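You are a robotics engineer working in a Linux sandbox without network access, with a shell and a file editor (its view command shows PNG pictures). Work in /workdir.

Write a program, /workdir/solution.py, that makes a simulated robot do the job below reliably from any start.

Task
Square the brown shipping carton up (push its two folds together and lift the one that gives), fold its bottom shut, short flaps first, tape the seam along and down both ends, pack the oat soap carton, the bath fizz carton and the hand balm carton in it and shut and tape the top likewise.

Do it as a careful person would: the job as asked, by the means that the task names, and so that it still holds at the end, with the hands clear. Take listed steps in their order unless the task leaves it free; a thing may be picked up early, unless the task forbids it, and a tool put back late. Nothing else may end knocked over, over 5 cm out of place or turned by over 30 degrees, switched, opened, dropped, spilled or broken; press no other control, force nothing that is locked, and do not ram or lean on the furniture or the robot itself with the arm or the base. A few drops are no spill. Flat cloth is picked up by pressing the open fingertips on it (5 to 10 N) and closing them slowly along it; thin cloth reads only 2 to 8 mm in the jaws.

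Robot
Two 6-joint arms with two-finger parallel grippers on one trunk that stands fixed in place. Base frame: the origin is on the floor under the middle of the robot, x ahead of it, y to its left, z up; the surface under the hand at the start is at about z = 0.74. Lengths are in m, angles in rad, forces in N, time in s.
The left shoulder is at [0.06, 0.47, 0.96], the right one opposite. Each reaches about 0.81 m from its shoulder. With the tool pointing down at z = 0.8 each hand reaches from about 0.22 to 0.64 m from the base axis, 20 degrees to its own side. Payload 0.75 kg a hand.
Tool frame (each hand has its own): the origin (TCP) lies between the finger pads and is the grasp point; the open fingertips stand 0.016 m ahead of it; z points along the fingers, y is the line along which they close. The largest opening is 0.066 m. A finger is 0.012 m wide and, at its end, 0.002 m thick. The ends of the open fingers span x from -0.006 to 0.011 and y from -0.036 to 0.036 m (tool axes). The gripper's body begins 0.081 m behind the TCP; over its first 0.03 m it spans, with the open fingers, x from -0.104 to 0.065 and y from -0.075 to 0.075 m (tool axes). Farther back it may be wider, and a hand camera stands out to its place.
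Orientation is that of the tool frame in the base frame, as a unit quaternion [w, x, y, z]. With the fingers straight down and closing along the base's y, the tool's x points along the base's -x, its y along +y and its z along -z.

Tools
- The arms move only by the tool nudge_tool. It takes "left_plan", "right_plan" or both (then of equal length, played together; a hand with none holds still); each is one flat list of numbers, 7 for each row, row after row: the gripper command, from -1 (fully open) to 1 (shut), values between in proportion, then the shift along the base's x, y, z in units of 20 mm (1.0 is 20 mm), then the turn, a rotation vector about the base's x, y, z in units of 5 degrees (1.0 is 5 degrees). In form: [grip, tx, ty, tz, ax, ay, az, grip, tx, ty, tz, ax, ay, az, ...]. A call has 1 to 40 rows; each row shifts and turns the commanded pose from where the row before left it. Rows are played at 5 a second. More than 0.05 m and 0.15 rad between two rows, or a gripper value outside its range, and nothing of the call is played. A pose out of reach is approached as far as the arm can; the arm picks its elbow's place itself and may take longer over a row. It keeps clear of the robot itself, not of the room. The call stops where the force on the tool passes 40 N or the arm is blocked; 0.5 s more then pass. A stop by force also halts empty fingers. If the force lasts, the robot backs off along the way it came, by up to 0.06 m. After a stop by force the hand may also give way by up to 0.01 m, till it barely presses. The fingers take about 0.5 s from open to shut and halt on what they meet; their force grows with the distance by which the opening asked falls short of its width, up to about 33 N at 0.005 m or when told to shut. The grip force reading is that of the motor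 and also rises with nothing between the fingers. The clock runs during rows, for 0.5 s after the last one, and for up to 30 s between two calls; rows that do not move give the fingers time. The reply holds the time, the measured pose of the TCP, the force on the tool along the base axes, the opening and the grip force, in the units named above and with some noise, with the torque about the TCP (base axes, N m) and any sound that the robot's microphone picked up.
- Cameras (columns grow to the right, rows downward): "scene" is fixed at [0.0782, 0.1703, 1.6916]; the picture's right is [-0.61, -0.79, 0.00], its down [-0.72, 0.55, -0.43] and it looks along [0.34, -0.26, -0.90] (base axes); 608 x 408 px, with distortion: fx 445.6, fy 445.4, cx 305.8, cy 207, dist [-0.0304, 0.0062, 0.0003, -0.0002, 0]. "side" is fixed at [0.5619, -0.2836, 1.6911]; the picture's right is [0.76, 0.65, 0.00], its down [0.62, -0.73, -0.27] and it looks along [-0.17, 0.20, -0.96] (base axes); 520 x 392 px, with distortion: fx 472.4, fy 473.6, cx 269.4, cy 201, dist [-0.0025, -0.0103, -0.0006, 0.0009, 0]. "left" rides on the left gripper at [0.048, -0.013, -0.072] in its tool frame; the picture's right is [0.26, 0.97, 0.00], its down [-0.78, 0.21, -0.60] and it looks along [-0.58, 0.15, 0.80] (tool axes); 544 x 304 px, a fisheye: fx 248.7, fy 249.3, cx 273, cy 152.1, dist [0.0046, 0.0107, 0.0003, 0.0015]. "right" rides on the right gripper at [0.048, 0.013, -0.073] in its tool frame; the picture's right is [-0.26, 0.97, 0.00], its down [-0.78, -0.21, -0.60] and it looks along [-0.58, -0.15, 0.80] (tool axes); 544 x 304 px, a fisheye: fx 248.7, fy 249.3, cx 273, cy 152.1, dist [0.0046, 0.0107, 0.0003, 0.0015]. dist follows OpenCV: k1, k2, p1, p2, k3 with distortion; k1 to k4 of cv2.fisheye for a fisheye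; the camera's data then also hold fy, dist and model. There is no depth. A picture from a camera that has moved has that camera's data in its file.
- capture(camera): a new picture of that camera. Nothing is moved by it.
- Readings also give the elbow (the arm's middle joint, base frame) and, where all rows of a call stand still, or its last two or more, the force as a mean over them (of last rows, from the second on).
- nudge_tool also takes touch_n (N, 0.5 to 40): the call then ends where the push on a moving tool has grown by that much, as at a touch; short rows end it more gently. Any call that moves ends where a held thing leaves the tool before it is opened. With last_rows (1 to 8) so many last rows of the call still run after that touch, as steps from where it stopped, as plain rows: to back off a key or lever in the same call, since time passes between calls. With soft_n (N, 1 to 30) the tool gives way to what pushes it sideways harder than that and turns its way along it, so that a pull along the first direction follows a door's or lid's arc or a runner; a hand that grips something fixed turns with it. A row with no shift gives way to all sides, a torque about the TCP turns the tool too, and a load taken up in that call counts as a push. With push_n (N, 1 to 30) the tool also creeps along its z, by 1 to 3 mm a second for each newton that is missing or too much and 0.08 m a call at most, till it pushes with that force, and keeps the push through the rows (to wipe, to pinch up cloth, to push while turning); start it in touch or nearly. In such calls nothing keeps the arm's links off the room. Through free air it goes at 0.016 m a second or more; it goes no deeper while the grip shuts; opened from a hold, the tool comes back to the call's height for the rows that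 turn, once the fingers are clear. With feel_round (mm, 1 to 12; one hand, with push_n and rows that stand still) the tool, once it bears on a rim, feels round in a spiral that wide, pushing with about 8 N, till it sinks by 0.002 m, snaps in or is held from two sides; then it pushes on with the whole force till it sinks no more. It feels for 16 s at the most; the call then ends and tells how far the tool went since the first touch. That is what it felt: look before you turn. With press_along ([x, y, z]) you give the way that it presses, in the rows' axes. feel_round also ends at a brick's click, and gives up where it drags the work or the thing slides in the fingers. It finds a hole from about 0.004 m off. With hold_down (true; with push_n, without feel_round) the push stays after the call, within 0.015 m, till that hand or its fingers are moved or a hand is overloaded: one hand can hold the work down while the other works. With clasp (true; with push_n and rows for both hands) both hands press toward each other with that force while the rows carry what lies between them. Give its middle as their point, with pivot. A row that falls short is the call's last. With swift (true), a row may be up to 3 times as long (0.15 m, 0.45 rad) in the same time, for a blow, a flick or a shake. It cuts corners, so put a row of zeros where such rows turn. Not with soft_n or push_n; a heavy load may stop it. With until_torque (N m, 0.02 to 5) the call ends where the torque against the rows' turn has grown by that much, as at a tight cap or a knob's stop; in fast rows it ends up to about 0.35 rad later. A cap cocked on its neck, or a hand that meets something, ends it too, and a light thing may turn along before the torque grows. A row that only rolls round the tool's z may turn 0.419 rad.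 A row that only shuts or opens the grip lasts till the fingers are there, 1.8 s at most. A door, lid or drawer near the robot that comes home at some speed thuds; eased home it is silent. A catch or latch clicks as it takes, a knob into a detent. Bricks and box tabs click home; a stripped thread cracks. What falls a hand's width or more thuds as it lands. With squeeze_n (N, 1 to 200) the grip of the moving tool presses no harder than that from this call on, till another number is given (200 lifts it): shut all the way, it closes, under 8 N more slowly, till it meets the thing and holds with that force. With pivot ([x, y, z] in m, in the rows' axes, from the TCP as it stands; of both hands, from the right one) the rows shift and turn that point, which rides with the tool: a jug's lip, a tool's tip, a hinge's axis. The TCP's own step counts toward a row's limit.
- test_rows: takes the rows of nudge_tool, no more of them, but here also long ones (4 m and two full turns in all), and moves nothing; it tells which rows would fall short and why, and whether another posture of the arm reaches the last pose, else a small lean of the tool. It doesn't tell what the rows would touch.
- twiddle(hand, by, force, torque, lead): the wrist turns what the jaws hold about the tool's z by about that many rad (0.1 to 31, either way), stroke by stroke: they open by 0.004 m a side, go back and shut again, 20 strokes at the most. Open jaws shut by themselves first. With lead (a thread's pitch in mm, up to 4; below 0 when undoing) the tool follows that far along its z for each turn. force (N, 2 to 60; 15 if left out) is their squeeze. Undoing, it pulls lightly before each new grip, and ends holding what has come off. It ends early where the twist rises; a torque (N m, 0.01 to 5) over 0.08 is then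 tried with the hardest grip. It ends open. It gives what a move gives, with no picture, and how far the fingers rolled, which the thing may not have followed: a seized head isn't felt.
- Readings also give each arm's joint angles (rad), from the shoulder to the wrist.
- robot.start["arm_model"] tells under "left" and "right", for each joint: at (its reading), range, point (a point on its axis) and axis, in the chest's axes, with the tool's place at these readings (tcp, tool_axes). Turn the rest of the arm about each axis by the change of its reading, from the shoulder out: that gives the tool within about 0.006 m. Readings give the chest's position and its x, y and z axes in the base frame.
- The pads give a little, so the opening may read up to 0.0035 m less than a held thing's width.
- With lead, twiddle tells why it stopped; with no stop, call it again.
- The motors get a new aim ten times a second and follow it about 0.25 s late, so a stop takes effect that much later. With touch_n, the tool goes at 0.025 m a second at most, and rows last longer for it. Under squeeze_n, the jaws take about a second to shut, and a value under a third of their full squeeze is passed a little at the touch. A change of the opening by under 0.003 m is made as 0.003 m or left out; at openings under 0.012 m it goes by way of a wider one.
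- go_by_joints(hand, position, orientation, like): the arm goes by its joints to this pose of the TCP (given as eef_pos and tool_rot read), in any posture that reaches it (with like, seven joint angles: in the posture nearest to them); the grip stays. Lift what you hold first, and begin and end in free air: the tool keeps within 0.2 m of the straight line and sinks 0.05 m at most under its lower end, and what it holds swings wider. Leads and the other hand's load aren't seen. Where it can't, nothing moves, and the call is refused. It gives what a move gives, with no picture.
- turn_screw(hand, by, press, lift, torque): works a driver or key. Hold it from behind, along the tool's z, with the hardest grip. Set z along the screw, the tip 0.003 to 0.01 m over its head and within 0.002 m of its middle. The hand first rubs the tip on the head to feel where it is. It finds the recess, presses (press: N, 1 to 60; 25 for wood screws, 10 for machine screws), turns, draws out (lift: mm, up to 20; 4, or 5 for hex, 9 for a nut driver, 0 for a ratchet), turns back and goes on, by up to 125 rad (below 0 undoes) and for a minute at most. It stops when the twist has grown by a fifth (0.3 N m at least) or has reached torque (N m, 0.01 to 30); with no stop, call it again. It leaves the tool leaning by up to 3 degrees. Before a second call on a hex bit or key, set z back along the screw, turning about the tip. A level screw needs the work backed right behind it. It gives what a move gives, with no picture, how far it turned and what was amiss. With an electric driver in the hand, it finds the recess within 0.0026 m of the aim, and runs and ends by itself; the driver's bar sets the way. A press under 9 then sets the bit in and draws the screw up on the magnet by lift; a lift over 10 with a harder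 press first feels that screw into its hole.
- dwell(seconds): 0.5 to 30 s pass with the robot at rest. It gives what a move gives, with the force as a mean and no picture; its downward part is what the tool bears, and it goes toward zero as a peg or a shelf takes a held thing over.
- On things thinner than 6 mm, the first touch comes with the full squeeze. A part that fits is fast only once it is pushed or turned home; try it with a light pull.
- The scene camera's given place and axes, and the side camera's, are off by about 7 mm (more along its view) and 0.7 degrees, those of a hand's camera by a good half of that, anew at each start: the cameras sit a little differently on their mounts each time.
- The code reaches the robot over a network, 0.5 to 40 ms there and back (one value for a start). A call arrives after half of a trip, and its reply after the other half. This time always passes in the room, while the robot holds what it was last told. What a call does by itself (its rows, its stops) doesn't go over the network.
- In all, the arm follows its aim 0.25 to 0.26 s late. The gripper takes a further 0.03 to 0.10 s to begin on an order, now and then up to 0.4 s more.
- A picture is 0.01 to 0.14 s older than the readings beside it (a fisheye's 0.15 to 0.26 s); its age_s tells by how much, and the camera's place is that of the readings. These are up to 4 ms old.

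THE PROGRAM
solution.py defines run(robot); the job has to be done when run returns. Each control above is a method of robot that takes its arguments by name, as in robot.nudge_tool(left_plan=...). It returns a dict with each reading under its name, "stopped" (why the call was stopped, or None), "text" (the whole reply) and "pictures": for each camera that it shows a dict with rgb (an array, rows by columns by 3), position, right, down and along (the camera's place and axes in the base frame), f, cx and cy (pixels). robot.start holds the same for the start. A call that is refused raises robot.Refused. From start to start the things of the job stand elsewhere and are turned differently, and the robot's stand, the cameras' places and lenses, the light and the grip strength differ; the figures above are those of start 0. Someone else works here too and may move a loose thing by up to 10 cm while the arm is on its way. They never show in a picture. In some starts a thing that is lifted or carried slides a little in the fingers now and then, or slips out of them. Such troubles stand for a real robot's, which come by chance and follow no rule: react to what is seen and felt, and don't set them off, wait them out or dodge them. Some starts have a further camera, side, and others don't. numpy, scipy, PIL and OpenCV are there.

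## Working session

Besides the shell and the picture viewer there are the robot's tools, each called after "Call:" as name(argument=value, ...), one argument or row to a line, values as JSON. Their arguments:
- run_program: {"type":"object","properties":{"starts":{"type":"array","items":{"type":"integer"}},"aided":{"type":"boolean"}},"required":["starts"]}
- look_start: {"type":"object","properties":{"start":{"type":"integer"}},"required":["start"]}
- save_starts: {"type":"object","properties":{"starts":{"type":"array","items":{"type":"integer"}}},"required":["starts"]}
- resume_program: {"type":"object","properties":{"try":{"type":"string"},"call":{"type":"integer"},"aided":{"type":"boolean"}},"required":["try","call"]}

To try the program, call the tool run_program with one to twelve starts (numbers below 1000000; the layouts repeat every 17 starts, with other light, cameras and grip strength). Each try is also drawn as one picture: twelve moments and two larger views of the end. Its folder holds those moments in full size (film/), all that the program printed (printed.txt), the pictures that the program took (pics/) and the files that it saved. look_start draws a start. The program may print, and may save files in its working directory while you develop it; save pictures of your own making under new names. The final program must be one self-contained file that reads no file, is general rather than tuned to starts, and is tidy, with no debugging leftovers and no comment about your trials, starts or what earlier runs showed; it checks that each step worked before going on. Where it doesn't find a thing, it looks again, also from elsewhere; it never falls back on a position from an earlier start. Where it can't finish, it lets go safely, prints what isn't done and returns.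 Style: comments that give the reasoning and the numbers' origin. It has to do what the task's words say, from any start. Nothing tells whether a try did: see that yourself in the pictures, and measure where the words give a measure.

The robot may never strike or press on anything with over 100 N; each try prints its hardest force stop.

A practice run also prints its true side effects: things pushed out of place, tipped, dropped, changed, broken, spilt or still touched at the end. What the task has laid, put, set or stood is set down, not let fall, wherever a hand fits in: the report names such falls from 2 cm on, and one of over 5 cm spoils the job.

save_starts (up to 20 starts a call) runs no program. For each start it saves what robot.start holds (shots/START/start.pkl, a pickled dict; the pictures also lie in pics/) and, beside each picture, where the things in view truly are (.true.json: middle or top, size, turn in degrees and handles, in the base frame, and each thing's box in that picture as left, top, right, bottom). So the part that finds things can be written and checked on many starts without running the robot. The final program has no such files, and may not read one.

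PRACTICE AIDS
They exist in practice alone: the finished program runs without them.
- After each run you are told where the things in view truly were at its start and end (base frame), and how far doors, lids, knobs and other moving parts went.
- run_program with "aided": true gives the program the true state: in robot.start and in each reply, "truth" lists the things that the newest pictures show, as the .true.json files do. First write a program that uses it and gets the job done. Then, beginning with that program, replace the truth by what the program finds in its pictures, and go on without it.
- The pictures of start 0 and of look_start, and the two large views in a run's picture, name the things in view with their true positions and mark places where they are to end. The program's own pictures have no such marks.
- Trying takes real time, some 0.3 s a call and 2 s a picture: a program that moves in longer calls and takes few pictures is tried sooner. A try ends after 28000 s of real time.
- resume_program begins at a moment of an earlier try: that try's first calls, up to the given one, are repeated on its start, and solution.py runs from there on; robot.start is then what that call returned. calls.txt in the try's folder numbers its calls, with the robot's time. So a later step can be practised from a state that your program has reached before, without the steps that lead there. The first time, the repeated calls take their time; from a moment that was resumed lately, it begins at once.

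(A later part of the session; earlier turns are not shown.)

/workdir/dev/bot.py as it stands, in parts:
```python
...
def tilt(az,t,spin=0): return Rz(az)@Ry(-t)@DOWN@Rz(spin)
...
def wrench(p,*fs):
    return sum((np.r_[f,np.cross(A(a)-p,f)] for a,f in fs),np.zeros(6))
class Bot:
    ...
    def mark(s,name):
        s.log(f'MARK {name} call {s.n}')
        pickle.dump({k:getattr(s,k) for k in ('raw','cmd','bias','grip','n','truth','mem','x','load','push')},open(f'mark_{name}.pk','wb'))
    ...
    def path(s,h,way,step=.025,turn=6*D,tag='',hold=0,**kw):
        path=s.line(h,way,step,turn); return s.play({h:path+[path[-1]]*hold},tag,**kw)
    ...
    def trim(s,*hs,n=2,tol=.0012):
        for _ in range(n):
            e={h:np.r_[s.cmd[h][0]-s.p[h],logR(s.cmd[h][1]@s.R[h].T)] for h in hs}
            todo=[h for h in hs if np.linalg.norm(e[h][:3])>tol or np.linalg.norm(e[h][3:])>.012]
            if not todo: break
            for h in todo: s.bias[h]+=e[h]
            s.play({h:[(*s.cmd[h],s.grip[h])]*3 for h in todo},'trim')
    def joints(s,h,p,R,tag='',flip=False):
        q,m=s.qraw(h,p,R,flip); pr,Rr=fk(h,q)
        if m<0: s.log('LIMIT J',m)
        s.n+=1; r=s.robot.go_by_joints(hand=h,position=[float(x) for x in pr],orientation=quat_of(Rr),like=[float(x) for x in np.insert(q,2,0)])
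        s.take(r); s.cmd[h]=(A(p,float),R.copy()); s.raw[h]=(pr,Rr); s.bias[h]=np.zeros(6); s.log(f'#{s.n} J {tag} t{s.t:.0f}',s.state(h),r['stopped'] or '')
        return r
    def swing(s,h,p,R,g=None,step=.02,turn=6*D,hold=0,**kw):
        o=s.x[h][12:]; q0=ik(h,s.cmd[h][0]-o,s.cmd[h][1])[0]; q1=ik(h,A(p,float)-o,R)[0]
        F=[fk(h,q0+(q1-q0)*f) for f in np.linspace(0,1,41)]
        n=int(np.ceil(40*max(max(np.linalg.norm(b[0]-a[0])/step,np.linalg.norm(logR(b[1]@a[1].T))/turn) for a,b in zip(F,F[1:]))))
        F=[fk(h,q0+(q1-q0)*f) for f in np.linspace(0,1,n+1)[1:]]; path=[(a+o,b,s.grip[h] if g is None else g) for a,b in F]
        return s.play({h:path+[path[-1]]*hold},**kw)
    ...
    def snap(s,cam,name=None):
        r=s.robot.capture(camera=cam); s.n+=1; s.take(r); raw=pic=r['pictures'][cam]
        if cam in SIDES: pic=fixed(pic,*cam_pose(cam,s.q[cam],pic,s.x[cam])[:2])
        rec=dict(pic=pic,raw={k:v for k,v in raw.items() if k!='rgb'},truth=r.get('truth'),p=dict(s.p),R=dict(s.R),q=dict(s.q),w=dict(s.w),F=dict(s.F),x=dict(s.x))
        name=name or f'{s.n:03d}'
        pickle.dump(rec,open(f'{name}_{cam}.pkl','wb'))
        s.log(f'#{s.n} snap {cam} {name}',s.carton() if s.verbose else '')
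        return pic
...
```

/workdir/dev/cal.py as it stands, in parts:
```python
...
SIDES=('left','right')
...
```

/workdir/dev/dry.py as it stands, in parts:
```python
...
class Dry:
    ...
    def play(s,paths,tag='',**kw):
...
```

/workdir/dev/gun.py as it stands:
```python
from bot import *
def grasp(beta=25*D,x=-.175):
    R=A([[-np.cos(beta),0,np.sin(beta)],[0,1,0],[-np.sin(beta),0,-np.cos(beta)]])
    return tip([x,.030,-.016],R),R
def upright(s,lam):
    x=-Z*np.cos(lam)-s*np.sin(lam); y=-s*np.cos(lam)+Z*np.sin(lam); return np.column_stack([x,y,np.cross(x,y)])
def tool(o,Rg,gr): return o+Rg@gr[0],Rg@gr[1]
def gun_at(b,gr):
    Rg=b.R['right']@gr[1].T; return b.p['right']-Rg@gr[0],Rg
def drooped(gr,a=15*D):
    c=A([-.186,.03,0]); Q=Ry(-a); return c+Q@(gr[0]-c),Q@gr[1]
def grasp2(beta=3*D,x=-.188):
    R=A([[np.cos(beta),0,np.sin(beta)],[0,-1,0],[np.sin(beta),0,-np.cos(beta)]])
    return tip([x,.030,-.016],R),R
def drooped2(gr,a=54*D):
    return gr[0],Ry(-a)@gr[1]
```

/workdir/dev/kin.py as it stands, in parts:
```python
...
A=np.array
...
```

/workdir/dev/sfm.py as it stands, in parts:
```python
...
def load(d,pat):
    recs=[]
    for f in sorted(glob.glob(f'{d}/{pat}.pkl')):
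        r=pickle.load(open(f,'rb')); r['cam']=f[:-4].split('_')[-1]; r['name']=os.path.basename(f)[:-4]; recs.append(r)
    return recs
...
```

Call:
resume_program(
  try="037_start8",
  call=290,
  aided=true,
)

```text
start 8: the program ran to its end; ended at 459 s after 55 calls; force stops 0; side effects: none; picture: runs/039_start8/film.png
truly, at the start (base frame, m): brown shipping carton middle [0.401, -0.083, 0.742], turned -76.0 degrees; oat soap carton middle [0.41, 0.243, 0.764], turned -52.0 degrees; brown shipping carton inside top [0.358, -0.094, 0.818], turned -76.0 degrees; bath fizz carton middle [0.484, 0.281, 0.768], turned -52.0 degrees; hand balm carton middle [0.545, 0.334, 0.765], turned -52.0 degrees; green work board middle [0.48, 0.284, 0.744], turned -52.0 degrees; brown shipping carton left bottom flap middle [0.31, -0.069, 0.748], turned to 0.0 degrees (shut 90.0, open 0.0); brown shipping carton front bottom flap middle [0.315, -0.104, 0.742], turned to 0.0 degrees (shut 90.0, open 0.0); brown shipping carton left wall middle [0.392, -0.049, 0.748], turned to 2.0 degrees (shut 90.0, open 0.0); brown shipping carton left top flap middle [0.475, -0.028, 0.748], turned to 0.0 degrees (shut 90.0, open 0.0); brown shipping carton back bottom flap middle [0.351, -0.25, 0.751], turned to 0.0 degrees (shut 90.0, open 0.0); brown shipping carton front top flap middle [0.487, -0.062, 0.742], turned to 0.0 degrees (shut 90.0, open 0.0); brown shipping carton back wall middle [0.437, -0.228, 0.751], turned to 178.0 degrees (shut 90.0, open 0.0); brown shipping carton right bottom flap middle [0.363, -0.283, 0.744], turned to -0.0 degrees (shut 90.0, open 0.0); brown shipping carton right wall middle [0.446, -0.263, 0.744], turned to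 2.0 degrees (shut 90.0, open 0.0); brown shipping carton back top flap middle [0.523, -0.207, 0.751], turned to 0.0 degrees (shut 90.0, open 0.0)
truly, at the end (base frame, m): brown shipping carton middle [0.311, -0.167, 0.866], turned -76.0 degrees; oat soap carton middle [0.41, 0.243, 0.764], turned -52.0 degrees; brown shipping carton inside top [0.385, -0.148, 0.911], turned -76.0 degrees; bath fizz carton middle [0.484, 0.281, 0.768], turned -52.0 degrees; hand balm carton middle [0.545, 0.334, 0.765], turned -52.0 degrees; brown shipping carton left wall middle [0.357, -0.036, 0.866], turned to 92.4 degrees (shut 90.0, open 0.0); brown shipping carton right wall middle [0.412, -0.253, 0.866], turned to 92.4 degrees (shut 90.0, open 0.0); brown shipping carton left top flap middle [0.357, -0.036, 0.782], turned to 0.0 degrees (shut 90.0, open 0.0); brown shipping carton right top flap middle [0.412, -0.253, 0.782], turned to -0.0 degrees (shut 90.0, open 0.0); brown shipping carton right bottom flap middle [0.401, -0.217, 0.913], turned to 91.0 degrees (shut 90.0, open 0.0); brown shipping carton left bottom flap middle [0.368, -0.073, 0.913], turned to 89.9 degrees (shut 90.0, open 0.0); brown shipping carton front bottom flap middle [0.348, -0.157, 0.917], turned to 90.1 degrees (shut 90.0, open 0.0); brown shipping carton back bottom flap middle [0.421, -0.132, 0.917], turned to 90.2 degrees (shut 90.0, open 0.0); brown shipping carton back wall middle [0.458, -0.123, 0.866], turned to 87.6 degrees (shut 90.0, open 0.0); brown shipping carton front top flap middle [0.31, -0.167, 0.778], turned to -0.1 degrees (shut 90.0, open 0.0); brown shipping carton back top flap middle [0.457, -0.123, 0.778], turned to 1.0 degrees (shut 90.0, open 0.0)
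truly, parts that move: brown shipping carton left bottom flap turns from 90 (shut) to 0 (open) degrees: 0 at the start, 0 to 90 on the way, 89.9 at the end; brown shipping carton front bottom flap turns from 90 (shut) to 0 (open) degrees: 0 at the start, 0 to 90.2 on the way, 90.1 at the end; brown shipping carton left wall turns from 90 (shut) to 0 (open) degrees: 2 at the start, 2 to 92.4 on the way, 92.4 at the end; brown shipping carton left top flap turns from 90 (shut) to 0 (open) degrees: 0 at the start, 0 to 0 on the way, 0 at the end; brown shipping carton back bottom flap turns from 90 (shut) to 0 (open) degrees: 0 at the start, 0 to 90.3 on the way, 90.2 at the end; brown shipping carton front top flap turns from 90 (shut) to 0 (open) degrees: 0 at the start, -1 to 0 on the way, -0.1 at the end; brown shipping carton back wall turns from 90 (shut) to 0 (open) degrees: 178 at the start, 87.6 to 178 on the way, 87.6 at the end; brown shipping carton right bottom flap turns from 90 (shut) to 0 (open) degrees: -0 at the start, -0 to 91.2 on the way, 91 at the end
```

```bash
cd /workdir && W=220 ./lg | grep -E '^  |LIMIT'
```

```text
    0up C [ -4. -74. 166.] -67.0 90 [('r', 0.911), ('l', 0.901)] F [-10.   1.  -3.] [13.  2. -2.] tips [-113.    8.  154.] [113.  -1. 153.]
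    0later C [ -4. -74. 167.] -67.0 90 [('r', 0.912), ('l', 0.902)] F [-9.  1. -3.] [13.  1. -2.] tips [-113.    8.  155.] [113.  -1. 154.]
    0end C [ -4. -76. 126.] -67.0 90 [('r', 0.866), ('l', 0.866)] F [ 2. -1. -3.] [-1. -3.  0.] tips [-143.    0.  109.] [146.   1. 116.]
    1up C [ -6. -83. 126.] -70.0 90 [('r', 0.866), ('l', 0.866)] F [-11.  -0.  -2.] [12.  2. -1.] tips [-114.    2.  163.] [112.  -2. 164.]
    1later C [ -6. -83. 126.] -70.0 90 [('r', 0.866), ('l', 0.866)] F [-13.   0.  -2.] [14.  1. -2.] tips [-114.    2.  165.] [112.  -2. 165.]
    1end C [ -1. -82. 126.] -70.0 90 [('r', 0.866), ('l', 0.866)] F [ 2.  0. -2.] [-1. -3.  0.] tips [-141.    1.  122.] [142.  -2. 126.]
    2up C [ -7. -76. 126.] -73.0 90 [('r', 0.866), ('l', 0.866)] F [-12.  -0.  -2.] [12.  1. -2.] tips [-116.   -1.  160.] [112.  -4. 162.]
    2later C [ -6. -76. 126.] -73.0 90 [('r', 0.866), ('l', 0.866)] F [-14.   0.  -2.] [13.  0. -2.] tips [-115.    0.  163.] [113.  -3. 163.]
    2end C [ -2. -77. 126.] -73.0 90 [('r', 0.866), ('l', 0.866)] F [ 3.  0. -2.] [-1. -2.  1.] tips [-143.    0.  122.] [144.  -1. 125.]
    3up C [ -8. -77. 126.] -76.0 90 [('r', 0.867), ('l', 0.866)] F [-8.  0. -2.] [11.  2. -2.] tips [-117.   -3.  149.] [109.  -2. 156.]
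    3later C [ -8. -77. 127.] -76.0 90 [('r', 0.867), ('l', 0.866)] F [-9.  0. -2.] [11.  2. -2.] tips [-118.   -4.  151.] [109.  -2. 156.]
    3end C [ -8. -77. 126.] -76.0 90 [('r', 0.866), ('l', 0.866)] F [ 3.  1. -2.] [-1. -2.  1.] tips [-149.   -1.  104.] [144.  -2. 116.]
```

```bash
cd /workdir && sed -i 's/enumerate(\[.*\]):/enumerate([(78,78,0,0),(72,72,0,.056),(78,78,-90,0),(66,66,-90,0),(56,50,-90,0),(78,78,-45,0)]):/' solution.py && cd dev && python3 dry.py | grep -E '^(at|lift)'
```

```text
at l: reach 260 joint 36 q5 44 dq 4 tab 71 plat 26 | r: reach 125 joint 21 q5 99 dq 3 tab 71 plat 240 hh 340
lift l: reach 231 joint 34 q5 43 dq 1 tab 77 plat 40 | r: reach 137 joint 24 q5 96 dq 1 tab 77 plat 228 hh 280
at l: reach 257 joint 39 q5 44 dq 0 tab 80 plat 35 | r: reach 129 joint 25 q5 94 dq 0 tab 80 plat 240 hh 335
lift l: reach 228 joint 37 q5 33 dq 1 tab 86 plat 48 | r: reach 141 joint 27 q5 92 dq 1 tab 86 plat 228 hh 275
at l: reach 257 joint 36 q5 44 dq 6 tab 61 plat 35 | r: reach 123 joint 21 q5 95 dq 6 tab 61 plat 237 hh 333
lift l: reach 231 joint 34 q5 43 dq 1 tab 71 plat 47 | r: reach 137 joint 24 q5 96 dq 1 tab 71 plat 230 hh 281
at l: reach 250 joint 39 q5 33 dq 10 tab 77 plat 54 | r: reach 129 joint 25 q5 90 dq 4 tab 77 plat 242 hh 331
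lift l: reach 219 joint 40 q5 23 dq 1 tab 95 plat 69 | r: reach 144 joint 30 q5 88 dq 1 tab 95 plat 231 hh 271
at l: reach 232 joint 43 q5 16 dq 6 tab 96 plat 56 | r: reach 137 joint 31 q5 80 dq 3 tab 100 plat 241 hh 319
lift l: reach 197 joint 42 q5 6 dq 5 tab 116 plat 74 | r: reach 147 joint 38 q5 78 dq 1 tab 129 plat 231 hh 259
at l: reach 237 joint 36 q5 20 dq 8 tab 66 plat 37 | r: reach 125 joint 21 q5 81 dq 7 tab 66 plat 232 hh 321
lift l: reach 231 joint 34 q5 43 dq 1 tab 71 plat 51 | r: reach 137 joint 24 q5 96 dq 1 tab 71 plat 228 hh 277
```

Call:
resume_program(
  try="037_start8",
  call=290,
  aided=true,
)

```text
start 8: the program ran to its end; ended at 502 s after 82 calls; force stops 0; side effects: none; picture: runs/040_start8/film.png
truly, at the start (base frame, m): brown shipping carton middle [0.401, -0.083, 0.742], turned -76.0 degrees; oat soap carton middle [0.41, 0.243, 0.764], turned -52.0 degrees; brown shipping carton inside top [0.358, -0.094, 0.818], turned -76.0 degrees; bath fizz carton middle [0.484, 0.281, 0.768], turned -52.0 degrees; hand balm carton middle [0.545, 0.334, 0.765], turned -52.0 degrees; green work board middle [0.48, 0.284, 0.744], turned -52.0 degrees; brown shipping carton left bottom flap middle [0.31, -0.069, 0.748], turned to 0.0 degrees (shut 90.0, open 0.0); brown shipping carton front bottom flap middle [0.315, -0.104, 0.742], turned to 0.0 degrees (shut 90.0, open 0.0); brown shipping carton left wall middle [0.392, -0.049, 0.748], turned to 2.0 degrees (shut 90.0, open 0.0); brown shipping carton left top flap middle [0.475, -0.028, 0.748], turned to 0.0 degrees (shut 90.0, open 0.0); brown shipping carton back bottom flap middle [0.351, -0.25, 0.751], turned to 0.0 degrees (shut 90.0, open 0.0);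 brown shipping carton front top flap middle [0.487, -0.062, 0.742], turned to 0.0 degrees (shut 90.0, open 0.0); brown shipping carton back wall middle [0.437, -0.228, 0.751], turned to 178.0 degrees (shut 90.0, open 0.0); brown shipping carton right bottom flap middle [0.363, -0.283, 0.744], turned to -0.0 degrees (shut 90.0, open 0.0); brown shipping carton right wall middle [0.446, -0.263, 0.744], turned to 2.0 degrees (shut 90.0, open 0.0); brown shipping carton back top flap middle [0.523, -0.207, 0.751], turned to 0.0 degrees (shut 90.0, open 0.0)
truly, at the end (base frame, m): brown shipping carton middle [0.313, -0.161, 0.866], turned -75.0 degrees; oat soap carton middle [0.41, 0.243, 0.764], turned -52.0 degrees; brown shipping carton inside top [0.387, -0.142, 0.911], turned -75.0 degrees; bath fizz carton middle [0.484, 0.281, 0.768], turned -52.0 degrees; hand balm carton middle [0.545, 0.334, 0.765], turned -52.0 degrees; brown shipping carton left wall middle [0.358, -0.03, 0.866], turned to 92.4 degrees (shut 90.0, open 0.0); brown shipping carton right wall middle [0.415, -0.247, 0.866], turned to 92.4 degrees (shut 90.0, open 0.0); brown shipping carton left top flap middle [0.358, -0.03, 0.782], turned to 0.0 degrees (shut 90.0, open 0.0); brown shipping carton right top flap middle [0.415, -0.247, 0.782], turned to -0.0 degrees (shut 90.0, open 0.0); brown shipping carton right bottom flap middle [0.403, -0.21, 0.913], turned to 90.9 degrees (shut 90.0, open 0.0); brown shipping carton left bottom flap middle [0.369, -0.067, 0.913], turned to 89.8 degrees (shut 90.0, open 0.0); brown shipping carton front bottom flap middle [0.35, -0.151, 0.917], turned to 90.1 degrees (shut 90.0, open 0.0); brown shipping carton back bottom flap middle [0.423, -0.126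, 0.917], turned to 90.1 degrees (shut 90.0, open 0.0); brown shipping carton back wall middle [0.46, -0.116, 0.866], turned to 87.6 degrees (shut 90.0, open 0.0); brown shipping carton back top flap middle [0.459, -0.116, 0.778], turned to 1.1 degrees (shut 90.0, open 0.0); brown shipping carton front top flap middle [0.313, -0.161, 0.778], turned to -0.3 degrees (shut 90.0, open 0.0)
truly, parts that move: brown shipping carton left bottom flap turns from 90 (shut) to 0 (open) degrees: 0 at the start, 0 to 90 on the way, 89.8 at the end; brown shipping carton front bottom flap turns from 90 (shut) to 0 (open) degrees: 0 at the start, 0 to 90.2 on the way, 90.1 at the end; brown shipping carton left wall turns from 90 (shut) to 0 (open) degrees: 2 at the start, 2 to 92.4 on the way, 92.4 at the end; brown shipping carton left top flap turns from 90 (shut) to 0 (open) degrees: 0 at the start, 0 to 0 on the way, 0 at the end; brown shipping carton back bottom flap turns from 90 (shut) to 0 (open) degrees: 0 at the start, 0 to 90.3 on the way, 90.1 at the end; brown shipping carton front top flap turns from 90 (shut) to 0 (open) degrees: 0 at the start, -1 to 0 on the way, -0.3 at the end; brown shipping carton back wall turns from 90 (shut) to 0 (open) degrees: 178 at the start, 87.6 to 178 on the way, 87.6 at the end; brown shipping carton right bottom flap turns from 90 (shut) to 0 (open) degrees: -0 at the start, -0 to 91.2 on the way, 90.9 at the end
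```

```bash
cd /workdir && W=220 ./lg | grep -E '^  |LIMIT' | grep -v later
```

```text
    0up C [  0. -76. 166.] -65.0 90 [('r', 0.911), ('l', 0.901)] F [-10.   0.  -4.] [14.  3. -2.] tips [-112.   -1.  155.] [114.   1. 153.]
    0end C [ -2. -78. 126.] -65.0 90 [('r', 0.866), ('l', 0.866)] F [ 2.  0. -2.] [-2. -2.  1.] tips [-143.   -2.  109.] [146.   1. 116.]
    1up C [ -9. -79. 126.] -68.0 90 [('r', 0.866), ('l', 0.866)] F [-9.  0. -2.] [12.  2. -2.] tips [-117.   -1.  160.] [109.   0. 163.]
    1end C [ -6. -79. 126.] -68.0 90 [('r', 0.866), ('l', 0.866)] F [ 3.  0. -2.] [-2. -2.  2.] tips [-146.   -4.  117.] [143.  -1. 126.]
    2up C [ -8. -77. 165.] -69.0 90 [('r', 0.909), ('l', 0.901)] F [-9.  1. -4.] [11.  2. -2.] tips [-118.    3.  149.] [108.  -2. 155.]
    2end C [ -8. -78. 126.] -69.0 90 [('r', 0.866), ('l', 0.866)] F [ 3. -0. -3.] [-2. -2.  1.] tips [-149.    0.  104.] [146.  -1. 117.]
    3up C [ -6. -75. 126.] -72.0 90 [('r', 0.866), ('l', 0.866)] F [-13.  -1.  -1.] [11. -1. -1.] tips [-115.   -1.  161.] [111.  -2. 163.]
    3end C [ -2. -76. 126.] -72.0 90 [('r', 0.866), ('l', 0.866)] F [ 3.  1. -2.] [-2. -2.  1.] tips [-141.   -1.  120.] [143.  -2. 126.]
    4up C [ -7. -75. 165.] -75.0 91 [('r', 0.909), ('l', 0.897)] F [-11.   1.  -1.] [12.  0. -2.] tips [-116.    0.  159.] [111.  -4. 159.]
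    4end C [ -1. -73. 126.] -75.0 90 [('r', 0.866), ('l', 0.866)] F [ 4.  1. -2.] [-1. -2.  1.] tips [-142.    0.  122.] [143.  -3. 122.]
    5up C [ -1. -75. 164.] -75.0 90 [('r', 0.909), ('l', 0.899)] F [-10.   1.  -3.] [12.  2. -2.] tips [-113.   -1.  151.] [112.   2. 156.]
    5end C [ -3. -78. 126.] -75.0 90 [('r', 0.866), ('l', 0.866)] F [ 2.  1. -3.] [-1. -3.  2.] tips [-145.    1.  107.] [145.   0. 117.]
```

```bash
cd /workdir && cat > solution.py <<'E'
import sys; sys.path.insert(0,'/workdir/dev')
from col import *
MARK='/workdir/runs/037_start8/mark_B.pk'
def run(robot):
    b=Bot(robot,None,MARK); b.verbose=False
    sg={'left':-1,'right':1}; b.bias={h:np.zeros(6) for h in SIDES}
    def where():
        c=b.truth['C']; Rc=Rz(c['yaw']*D); return A([*c['centre'][:2],.74])+.077*Rc[:,1],Rz((c['yaw']+2.4)*D)
    def see(n):
        b.snap('scene','x'); c=b.truth['C']
        b.log('   ',n,'C',(A(c['centre'])-o)@Rc*1e3//1,c['yaw'],c['tilt'],[(k[2],t['centre'][2]) for k,t in sorted(b.truth.items()) if k in b.fresh and k in('C left wall','C right wall')],'tips',*[(b.p[h]+.016*b.R[h][:,2]-o)@Rc*1e3//1 for h in SIDES],'ang %.1f'%(np.arccos(abs(b.R['right'][:,2]@Rc[:,0]))/D))
    for k,(tr,spin,f) in enumerate([(76,0,12),(74,0,12),(72,0,20),(78,0,6),(72,45,12),(60,45,12),(45,45,12),(74,90,12),(70,90,12),(62,90,12),(57,90,12),(50,90,12),(42,90,12),(32,90,12),(45,120,12)]):
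        o,Rc=where(); yaw=np.arctan2(Rc[1,0],Rc[0,0])
        def row(h,z,d,f):
            R=tilt(yaw,80*D) if h=='left' else tilt(yaw+np.pi,tr*D,spin*D)
            t=o+Rc@A([sg[h]*(.116+d),0,z]); p=tip(t,R); return (p,R,1,wrench(p,(t,-sg[h]*f*Rc[:,0])))
        def go(*w,tag=''): b.play({h:[row(h,*(A(a)+(A(c)-A(a))*j/n)) for a,c,n in w for j in range(1,n+1)] for h in SIDES},tag)
        if k==0:
            for h in SIDES: b.go(h,b.cmd[h][0]+.07*Z)
            b.joints('left',*row('left',.20,.03,0)[:2],flip=True); b.swing('right',*row('right',.20,.03,0)[:2],g=1,tag='over')
        b.go2(row('left',.118,.02,0)[:3],row('right',.118,.02,0)[:3],hold=2,tag='at'); b.trim(*SIDES,n=1)
        go(((.118,.02,0),(.118,0,0),4),((.118,0,0),(.118,0,f),5),((.118,0,f),(.15,0,f),6),((.15,0,f),(.15,0,f),2)); see(f'{tr} {spin} {f}')
        go(((.15,0,f),(.115,0,f),6),((.115,0,f),(.118,0,0),3),((.118,0,0),(.118,.02,0),4)); b.snap('scene','x')
E
cd dev && python3 dry.py | grep -E '^(at)' | cut -c1-140
```

```text
at l: reach 251 joint 34 q5 47 dq 4 tab 68 plat 21 | r: reach 116 joint 21 q5 98 dq 2 tab 74 plat 246 hh 320
at l: reach 251 joint 34 q5 55 dq 0 tab 68 plat 21 | r: reach 119 joint 22 q5 97 dq 0 tab 77 plat 246 hh 319
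at l: reach 251 joint 34 q5 55 dq 0 tab 68 plat 21 | r: reach 120 joint 23 q5 96 dq 0 tab 80 plat 247 hh 318
at l: reach 251 joint 34 q5 55 dq 0 tab 68 plat 21 | r: reach 116 joint 20 q5 100 dq 0 tab 71 plat 246 hh 320
at l: reach 251 joint 34 q5 55 dq 0 tab 68 plat 21 | r: reach 117 joint 21 q5 96 dq 6 tab 72 plat 240 hh 316
at l: reach 251 joint 34 q5 55 dq 0 tab 68 plat 21 | r: reach 123 joint 25 q5 88 dq 3 tab 85 plat 247 hh 310
at l: reach 251 joint 34 q5 55 dq 0 tab 68 plat 21 | r: reach 132 joint 32 q5 78 dq 3 tab 113 plat 247 hh 301
at l: reach 251 joint 34 q5 55 dq 0 tab 68 plat 21 | r: reach 117 joint 22 q5 81 dq 4 tab 73 plat 246 hh 303
at l: reach 251 joint 34 q5 55 dq 0 tab 68 plat 21 | r: reach 122 joint 24 q5 94 dq 0 tab 81 plat 246 hh 318
at l: reach 251 joint 34 q5 55 dq 0 tab 68 plat 21 | r: reach 125 joint 27 q5 89 dq 3 tab 89 plat 246 hh 315
at l: reach 251 joint 34 q5 55 dq 0 tab 68 plat 21 | r: reach 131 joint 31 q5 86 dq 0 tab 108 plat 246 hh 312
at l: reach 251 joint 34 q5 55 dq 0 tab 68 plat 21 | r: reach 133 joint 33 q5 81 dq 2 tab 115 plat 245 hh 309
at l: reach 251 joint 34 q5 55 dq 0 tab 68 plat 21 | r: reach 138 joint 36 q5 77 dq 3 tab 127 plat 242 hh 305
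at l: reach 251 joint 34 q5 55 dq 0 tab 68 plat 21 | r: reach 143 joint 40 q5 71 dq 4 tab 132 plat 238 hh 299
at l: reach 251 joint 34 q5 55 dq 0 tab 68 plat 21 | r: reach 138 joint 37 q5 73 dq 4 tab 123 plat 241 hh 299
```

Call:
resume_program(
  try="037_start8",
  call=290,
  aided=true,
)

```text
start 8: the program ran to its end; ended at 528 s after 93 calls; force stops 0; side effects: none; picture: runs/041_start8/film.png
truly, at the start (base frame, m): brown shipping carton middle [0.401, -0.083, 0.742], turned -76.0 degrees; oat soap carton middle [0.41, 0.243, 0.764], turned -52.0 degrees; brown shipping carton inside top [0.358, -0.094, 0.818], turned -76.0 degrees; bath fizz carton middle [0.484, 0.281, 0.768], turned -52.0 degrees; hand balm carton middle [0.545, 0.334, 0.765], turned -52.0 degrees; green work board middle [0.48, 0.284, 0.744], turned -52.0 degrees; brown shipping carton left bottom flap middle [0.31, -0.069, 0.748], turned to 0.0 degrees (shut 90.0, open 0.0); brown shipping carton front bottom flap middle [0.315, -0.104, 0.742], turned to 0.0 degrees (shut 90.0, open 0.0); brown shipping carton left wall middle [0.392, -0.049, 0.748], turned to 2.0 degrees (shut 90.0, open 0.0); brown shipping carton left top flap middle [0.475, -0.028, 0.748], turned to 0.0 degrees (shut 90.0, open 0.0); brown shipping carton back bottom flap middle [0.351, -0.25, 0.751], turned to 0.0 degrees (shut 90.0, open 0.0); brown shipping carton front top flap middle [0.487, -0.062, 0.742], turned to 0.0 degrees (shut 90.0, open 0.0); brown shipping carton back wall middle [0.437, -0.228, 0.751], turned to 178.0 degrees (shut 90.0, open 0.0); brown shipping carton right bottom flap middle [0.363, -0.283, 0.744], turned to -0.0 degrees (shut 90.0, open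 0.0); brown shipping carton right wall middle [0.446, -0.263, 0.744], turned to 2.0 degrees (shut 90.0, open 0.0); brown shipping carton back top flap middle [0.523, -0.207, 0.751], turned to 0.0 degrees (shut 90.0, open 0.0)
truly, at the end (base frame, m): brown shipping carton middle [0.279, -0.117, 0.866], turned -68.0 degrees; oat soap carton middle [0.41, 0.243, 0.764], turned -52.0 degrees; brown shipping carton inside top [0.35, -0.089, 0.911], turned -68.0 degrees; bath fizz carton middle [0.484, 0.281, 0.768], turned -52.0 degrees; hand balm carton middle [0.545, 0.334, 0.765], turned -52.0 degrees; brown shipping carton left wall middle [0.307, 0.018, 0.866], turned to 92.4 degrees (shut 90.0, open 0.0); brown shipping carton right wall middle [0.391, -0.189, 0.866], turned to 92.4 degrees (shut 90.0, open 0.0); brown shipping carton left bottom flap middle [0.323, -0.017, 0.913], turned to 89.8 degrees (shut 90.0, open 0.0); brown shipping carton left top flap middle [0.307, 0.018, 0.782], turned to 0.0 degrees (shut 90.0, open 0.0); brown shipping carton right bottom flap middle [0.375, -0.154, 0.913], turned to 90.6 degrees (shut 90.0, open 0.0); brown shipping carton right top flap middle [0.391, -0.189, 0.782], turned to -0.0 degrees (shut 90.0, open 0.0); brown shipping carton back bottom flap middle [0.383, -0.068, 0.917], turned to 90.1 degrees (shut 90.0, open 0.0); brown shipping carton front bottom flap middle [0.314, -0.103, 0.917], turned to 90.1 degrees (shut 90.0, open 0.0); brown shipping carton back wall middle [0.419, -0.053, 0.866], turned to 87.6 degrees (shut 90.0, open 0.0); brown shipping carton front top flap middle [0.279, -0.117, 0.778], turned to 0.3 degrees (shut 90.0, open 0.0); brown shipping carton back top flap middle [0.418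, -0.054, 0.778], turned to 0.9 degrees (shut 90.0, open 0.0)
truly, parts that move: brown shipping carton left bottom flap turns from 90 (shut) to 0 (open) degrees: 0 at the start, 0 to 90 on the way, 89.8 at the end; brown shipping carton front bottom flap turns from 90 (shut) to 0 (open) degrees: 0 at the start, 0 to 90.2 on the way, 90.1 at the end; brown shipping carton left wall turns from 90 (shut) to 0 (open) degrees: 2 at the start, 2 to 92.4 on the way, 92.4 at the end; brown shipping carton left top flap turns from 90 (shut) to 0 (open) degrees: 0 at the start, 0 to 0 on the way, 0 at the end; brown shipping carton back bottom flap turns from 90 (shut) to 0 (open) degrees: 0 at the start, 0 to 90.3 on the way, 90.1 at the end; brown shipping carton front top flap turns from 90 (shut) to 0 (open) degrees: 0 at the start, -1 to 0.3 on the way, 0.3 at the end; brown shipping carton back wall turns from 90 (shut) to 0 (open) degrees: 178 at the start, 87.6 to 178 on the way, 87.6 at the end; brown shipping carton right bottom flap turns from 90 (shut) to 0 (open) degrees: -0 at the start, -0 to 91.2 on the way, 90.6 at the end
```

```bash
cd /workdir && W=220 ./lg | grep -E '^  |LIMIT' | grep -v later
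```

```text
    76 0 12 C [ -5. -77. 149.] -65.0 90 [('l', 0.884), ('r', 0.894)] tips [-113.    2.  136.] [113.  -1. 138.] ang 14.1
    74 0 12 C [ -6. -77. 151.] -66.0 90 [('l', 0.885), ('r', 0.896)] tips [-114.    1.  148.] [111.  -2. 147.] ang 16.4
    72 0 20 C [ -9. -79. 141.] -67.0 90 [('l', 0.885), ('r', 0.877)] tips [-115.    2.  148.] [110.  -2. 144.] ang 17.9
    78 0 6 C [ -5. -77. 150.] -66.0 90 [('l', 0.887), ('r', 0.893)] tips [-115.    0.  149.] [111.  -2. 139.] ang 11.4
    72 45 12 C [ -7. -77. 142.] -67.0 90 [('l', 0.887), ('r', 0.877)] tips [-116.    0.  149.] [110.   1. 148.] ang 18.1
    60 45 12 C [ -9. -79. 141.] -68.0 90 [('l', 0.886), ('r', 0.876)] tips [-116.    1.  148.] [111.  -3. 147.] ang 29.9
    45 45 12 C [ -7. -79. 150.] -67.0 90 [('l', 0.886), ('r', 0.894)] tips [-116.    0.  148.] [111.  -2. 147.] ang 44.5
    74 90 12 C [ -7. -77. 150.] -66.0 90 [('l', 0.888), ('r', 0.893)] tips [-115.   -1.  150.] [111.  -1. 139.] ang 15.7
    70 90 12 C [ -8. -77. 141.] -67.0 90 [('l', 0.887), ('r', 0.875)] tips [-115.   -1.  150.] [110.  -1. 147.] ang 20.5
    62 90 12 C [-10. -78. 141.] -67.0 90 [('l', 0.887), ('r', 0.875)] tips [-116.    2.  147.] [109.  -3. 146.] ang 28.0
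    57 90 12 C [ -9. -80. 145.] -68.0 90 [('l', 0.888), ('r', 0.883)] tips [-116.    3.  149.] [109.  -4. 146.] ang 32.9
    50 90 12 C [ -8. -79. 151.] -69.0 90 [('l', 0.888), ('r', 0.894)] tips [-116.    1.  148.] [110.  -6. 146.] ang 40.0
    42 90 12 C [ -8. -79. 152.] -69.0 90 [('l', 0.89), ('r', 0.895)] tips [-116.    1.  148.] [110.  -3. 148.] ang 48.2
    32 90 12 C [ -8. -77. 151.] -68.0 90 [('l', 0.888), ('r', 0.895)] tips [-116.    3.  147.] [110.  -1. 149.] ang 57.8
    45 120 12 C [-11. -79. 148.] -70.0 90 [('l', 0.891), ('r', 0.886)] tips [-117.    2.  150.] [111.  -6. 137.] ang 44.4
```

```bash
cd /workdir
cat > solution.py <<'E'
import sys; sys.path.insert(0,'/workdir/dev')
from col import *
MARK='/workdir/runs/037_start8/mark_B.pk'
BOX=A([[u,v,w] for u in(-.114,.114) for v in(-.079,.079) for w in(0,.177)])
def run(robot):
    b=Bot(robot,None,MARK); b.verbose=False
    sg={'left':-1,'right':1}; b.bias={h:np.zeros(6) for h in SIDES}
    def see(n):
        b.snap('scene',n); c=b.truth['C']
        b.log('   ',n,'C',c['centre'],c['yaw'],c['tilt'],[(k[2],t['centre']) for k,t in sorted(b.truth.items()) if k in b.fresh and k in('C left wall','C right wall')],'tips',*[(b.p[h]+.016*b.R[h][:,2]).round(3) for h in SIDES])
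    def roll(xy0,yaw0,r0,xy1,yaw1,r1,w,lean,name,first=False):
        def row(h,xy,yaw,r,up,d,f):
            Rc=Rz(yaw); z=.74-((BOX-[0,0,w])@Rx(r).T)[:,2].min()+up
            t=A([*xy,z])+sg[h]*(.116+d)*Rc[:,0]
            R=Rc@Rx(r-r0+lean)@Ry(sg[h]*46*D)@Rz(np.pi/2)@DOWN; p=tip(t,R)
            return (p,R,1,wrench(p,(t,-sg[h]*f*Rc[:,0])))
        cur=[A([*xy0,yaw0,r0,0,.03,0])]
        def go(*way,tag=''):
            W=[]
            for x in way:
                x=A(x,float); n=int(max(1,np.ceil(np.max(np.abs(x-cur[0])/[.01,.01,4*D,4*D,.008,.007,3])))); W+=[cur[0]+(x-cur[0])*j/n for j in range(1,n+1)]; cur[0]=x
            b.play({h:[row(h,x[:2],*x[2:]) for x in W+W[-1:]] for h in SIDES},tag)
        s,e=(*xy0,yaw0,r0),(*xy1,yaw1,r1)
        if first:
            for h in SIDES: b.go(h,b.cmd[h][0]+.07*Z)
            b.joints('left',*row('left',xy0,yaw0,r0,.08,.03,0)[:2],flip=True); b.swing('right',*row('right',xy0,yaw0,r0,.08,.03,0)[:2],g=1,tag='over')
        b.go2(*[row(h,xy0,yaw0,r0,0,.03,0)[:3] for h in SIDES],hold=2,tag='at',turn=4*D); b.trim(*SIDES)
        go((*s,0,0,0),(*s,0,0,11),tag='clasp'); go((*s,.035,0,11),tag='lift'); see(name+'0')
        m=(A(s)+A(e))/2; go((*m,.03,0,11),tag='roll'); see(name+'1'); go((*e,.03,0,11),tag='roll'); see(name+'2')
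        go((*e,0,0,11),tag='set'); see(name+'3'); go((*e,0,0,0),(*e,0,.03,0),tag='let'); see(name+'4'); b.mark(name)
    c=b.truth['C']; o=A(c['centre'][:2])+.077*Rz(c['yaw']*D)[:2,1]
    roll(o,(c['yaw']+2.4)*D,np.pi,(.37,-.14),-80*D,1.5*np.pi,.066,-40*D,'a',True)
    roll((.37,-.14),-80*D,1.5*np.pi,(.37,-.14),-80*D,2*np.pi,.066,-40*D,'b')
E
cd dev && python3 dry.py | cut -c1-170
```

```text
290 l: reach 172 joint 52 q5 22 dq 7 tab 186 plat 112 hh 281
291 r: reach 177 joint 51 q5 70 dq 3 tab 186 plat 231 hh 280
over r: reach 39 joint 5 q5 77 dq 6 tab 158 plat 265 hh 309
at l: reach 191 joint 7 q5 38 dq 5 tab 78 plat 79 | r: reach 42 joint 7 q5 113 dq 2 tab 78 plat 257 hh 312
clasp l: reach 167 joint 8 q5 37 dq 2 tab 78 plat 81 | r: reach 47 joint 14 q5 110 dq 1 tab 78 plat 258 hh 252
lift l: reach 165 joint 15 q5 37 dq 2 tab 85 plat 94 | r: reach 52 joint 13 q5 110 dq 1 tab 85 plat 263 hh 252
roll l: reach 164 joint 21 q5 13 dq 8 tab 126 plat 114 | r: reach 62 joint 17 q5 70 dq 4 tab 126 plat 216 hh 252
roll l: reach 177 joint -3 q5 7 dq 339 tab 94 plat 46 | r: reach 211 joint 35 q5 48 dq 10 tab 94 plat 104 hh 252
set l: reach 211 joint 33 q5 32 dq 1 tab 64 plat 40 | r: reach 354 joint 35 q5 54 dq 2 tab 64 plat 101 hh 252
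let l: reach 211 joint 33 q5 35 dq 1 tab 64 plat 35 | r: reach 352 joint 36 q5 56 dq 1 tab 64 plat 101 hh 252
at l: reach 144 joint -4 q5 11 dq 357 tab 46 plat 36 | r: reach 145 joint 28 q5 49 dq 8 tab 46 plat 109 hh 312
clasp l: reach 121 joint 11 q5 55 dq 1 tab 46 plat 128 | r: reach 145 joint 28 q5 87 dq 1 tab 46 plat 205 hh 252
lift l: reach 121 joint 16 q5 55 dq 1 tab 53 plat 132 | r: reach 146 joint 29 q5 88 dq 1 tab 53 plat 205 hh 252
roll l: reach 126 joint 4 q5 17 dq 4 tab 93 plat 120 | r: reach 154 joint 35 q5 58 dq 5 tab 93 plat 169 hh 252
roll l: reach 180 joint -2 q5 2 dq 353 tab 81 plat 41 | r: reach 261 joint 35 q5 46 dq 9 tab 81 plat 102 hh 252
set l: reach 209 joint 31 q5 34 dq 1 tab 51 plat 32 | r: reach 352 joint 36 q5 55 dq 2 tab 51 plat 96 hh 252
let l: reach 209 joint 31 q5 36 dq 1 tab 51 plat 29 | r: reach 350 joint 36 q5 58 dq 1 tab 51 plat 96 hh 252
```

```bash
cd /workdir/dev && cat cal.py && python3 - <<'E'
from bot import *
import glob
for h in SIDES:
    E=[]
    for f in sorted(glob.glob('../runs/03[3-9]*/ident.pk')+glob.glob('../runs/04*/ident.pk')):
        d=[x for x in pickle.load(open(f,'rb')) if x[0]==h]
        for a,b in zip(d,d[1:]):
            if np.linalg.norm(b[3])<6.5: E.append(np.r_[b[1]-a[1],b[2]-b[1]])
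    E=A(E)/D; E=E[np.abs(E[:,6:]).max(1)<8]; print(h,len(E))
    for j in range(6):
        up=E[E[:,j]>3,6+j]; dn=E[E[:,j]<-3,6+j]
        print(j,'up n%d %.2f +-%.2f'%(len(up),np.median(up),up.std()),'down n%d %.2f +-%.2f'%(len(dn),np.median(dn),dn.std()))
E
```

```text
from kin import *
import cv2, scipy.sparse as sp
SIDES=('left','right')
MOUNT={'left':(A([.0478,-.0127,-.0732]),rv([-.543,-.418,1.264])),'right':(A([.0484,.0130,-.0725]),rv([-.447,-.583,1.760]))}
def skew(v):
    S=np.zeros(v.shape[:-1]+(3,3)); S[...,0,1]=-v[...,2];S[...,0,2]=v[...,1];S[...,1,0]=v[...,2];S[...,1,2]=-v[...,0];S[...,2,0]=-v[...,1];S[...,2,1]=v[...,0]; return S
def true_pose(h,q,p,R,off):
    p0,R0=fk(h,q); p1,R1=fk(h,q+off); return p+p1-p0,R1@R0.T@R
def cam_pose(h,q,pic,x):
    """true camera place and axes; x = 6 joint offsets, mount shift, mount turn"""
    M=np.column_stack([pic['right'],pic['down'],pic['along']]); u,_,v=np.linalg.svd(M); M=u@v
    R=M@MOUNT[h][1].T; p=pic['position']-R@MOUNT[h][0]
    p,R=true_pose(h,q,p,R,x[:6]); p=p+x[12:15]
    return p+R@(MOUNT[h][0]+x[6:9]),R@rv(x[9:12])@MOUNT[h][1],p,R
def fixed(pic,c,M):
    return dict(pic,position=c,right=M[:,0],down=M[:,1],along=M[:,2])
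def features(views):
    sift=cv2.SIFT_create(contrastThreshold=.015,enable_precise_upscale=True)
    for h in SIDES:
        own=[v for v in views if v['cam']==h]
        if not own: continue
        lit=np.percentile([v['pic']['rgb'].max(-1) for v in own],80,axis=0)>95
        mask=cv2.erode(lit.astype(np.uint8),np.ones((9,9),np.uint8))
        for v in own:
            k,d=sift.detectAndCompute(cv2.cvtColor(v['pic']['rgb'],cv2.COLOR_RGB2GRAY),mask)
            v['d']=np.sqrt(d/d.sum(1,keepdims=True))
            v['b']=rays(fixed(v['pic'],np.zeros(3),np.eye(3)),A([p.pt for p in k]))
def match(a,b,gate,ratio):
    da,db=a['b']@a['Rc'].T,b['b']@b['Rc'].T; t=unit(b['c']-a['c'])
    na=np.cross(t,da); na/=np.linalg.norm(na,axis=1,keepdims=True)
    ok=(np.abs(na@db.T)<gate)&(np.cross(na,t)@db.T>0)&((da@t)[:,None]>(db@t)[None]-gate)
    Dm=np.sqrt(np.maximum(2-2*np.where(ok,a['d']@b['d'].T,0),0))
    o=np.argpartition(Dm,1,axis=1)[:,:2]; r=np.arange(len(o)); d1,d2=Dm[r,o[:,0]],Dm[r,o[:,1]]
    g=(d1<ratio*d2)&(d1<.42)&(Dm.argmin(0)[o[:,0]]==r)
    return r[g],o[g,0]
def calibrate(views,x0=None,verbose=False):
    features(views)
    x=np.zeros(30) if x0 is None else x0.copy()
    prior=np.tile(np.r_[[1.2*D]*3,[3*D]*3,[.002,.002,.003],[.3*D]*3,[.004]*3],2)
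    sl={'left':slice(0,15),'right':slice(15,30)}
    def place():
        for v in views:
            h=v['cam']; v['c'],v['Rc'],p,R=cam_pose(h,v['q'][h],v['pic'],x[sl[h]])
            J=jac(h,v['q'][h]+x[sl[h]][:6]); J[:3]+=np.cross(J[3:].T,v['c']-p).T
            G=np.zeros((6,30)); G[:,sl[h]]=np.hstack([J,np.kron(np.eye(2),R),np.eye(6,3)]); v['G']=G
    for gate,ratio,scales in ((.2,.72,[.06,.04,.03,.02,.012,.008,.005,.004]),(.02,.75,[.008,.005,.003,.003]),(.008,.8,[.003,.002,.002,.002])):
        place(); I=[];Jx=[];Ba=[];Bb=[]
        for i,a in enumerate(views):
            for j,b in enumerate(views[:i]):
                if np.linalg.norm(a['c']-b['c'])<.03: continue
                ia,ib=match(a,b,gate,ratio)
                if len(ia)>=5: I+=[i]*len(ia); Jx+=[j]*len(ia); Ba.append(a['b'][ia]); Bb.append(b['b'][ib])
        I,Jx,Ba,Bb=A(I),A(Jx),np.vstack(Ba),np.vstack(Bb)
        for sc in scales:
            place(); C=A([v['c'] for v in views]); Rc=A([v['Rc'] for v in views]); G=A([v['G'] for v in views])
            a=np.einsum('nij,nj->ni',Rc[I],Ba); b=np.einsum('nij,nj->ni',Rc[Jx],Bb); t=C[Jx]-C[I]
            ta,tb=np.cross(t,a),np.cross(t,b); n=np.sqrt((ta**2).sum(1)+(tb**2).sum(1)); ab=np.cross(a,b)
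            e=(t*ab).sum(1)/n
            dn_t=(np.cross(a,ta)+np.cross(b,tb))/n[:,None]; dn_a=np.cross(a,np.cross(ta,t))/n[:,None]; dn_b=np.cross(b,np.cross(tb,t))/n[:,None]
            de_t=(ab-e[:,None]*dn_t)/n[:,None]; de_a=(np.cross(a,-tb)-e[:,None]*dn_a)/n[:,None]; de_b=(np.cross(b,ta)-e[:,None]*dn_b)/n[:,None]
            Jm=np.einsum('ni,nij->nj',np.hstack([-de_t,de_a]),G[I])+np.einsum('ni,nij->nj',np.hstack([de_t,de_b]),G[Jx])
            w=1/(1+(e/sc)**2)**2/(3*sc)**2
            H=Jm.T@(Jm*w[:,None])+np.diag(prior**-2)
            x-=np.linalg.solve(H,Jm.T@(w*e)+x/prior**2)
        if verbose: print(len(e),np.median(np.abs(e)),(np.abs(e)<.003).mean())
    return x,np.linalg.inv(H),(np.abs(e)<.003).sum()
def show(x):
    for y in (x[:15],x[15:]): print(' off',(y[:6]/D).round(2),'mount',(y[6:9]*1e3).round(1),(y[9:12]/D).round(2),'base',(y[12:]*1e3).round(1))
left 115
0 up n3 -0.06 +-0.26 down n4 0.06 +-0.10
1 up n32 0.80 +-0.62 down n14 1.78 +-0.16
2 up n35 -0.23 +-0.80 down n18 0.79 +-1.09
3 up n5 -1.19 +-4.79 down n15 0.12 +-2.54
4 up n19 0.06 +-0.59 down n38 0.75 +-0.94
5 up n17 -0.11 +-3.09 down n6 0.66 +-4.60
right 180
0 up n28 -0.16 +-0.28 down n56 0.22 +-0.28
1 up n42 -0.53 +-0.57 down n25 0.61 +-0.50
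2 up n35 -0.22 +-0.71 down n31 0.64 +-0.62
3 up n25 0.55 +-0.46 down n20 0.40 +-0.54
4 up n19 0.15 +-0.63 down n37 0.67 +-1.08
5 up n23 0.09 +-1.18 down n33 0.26 +-0.49
```

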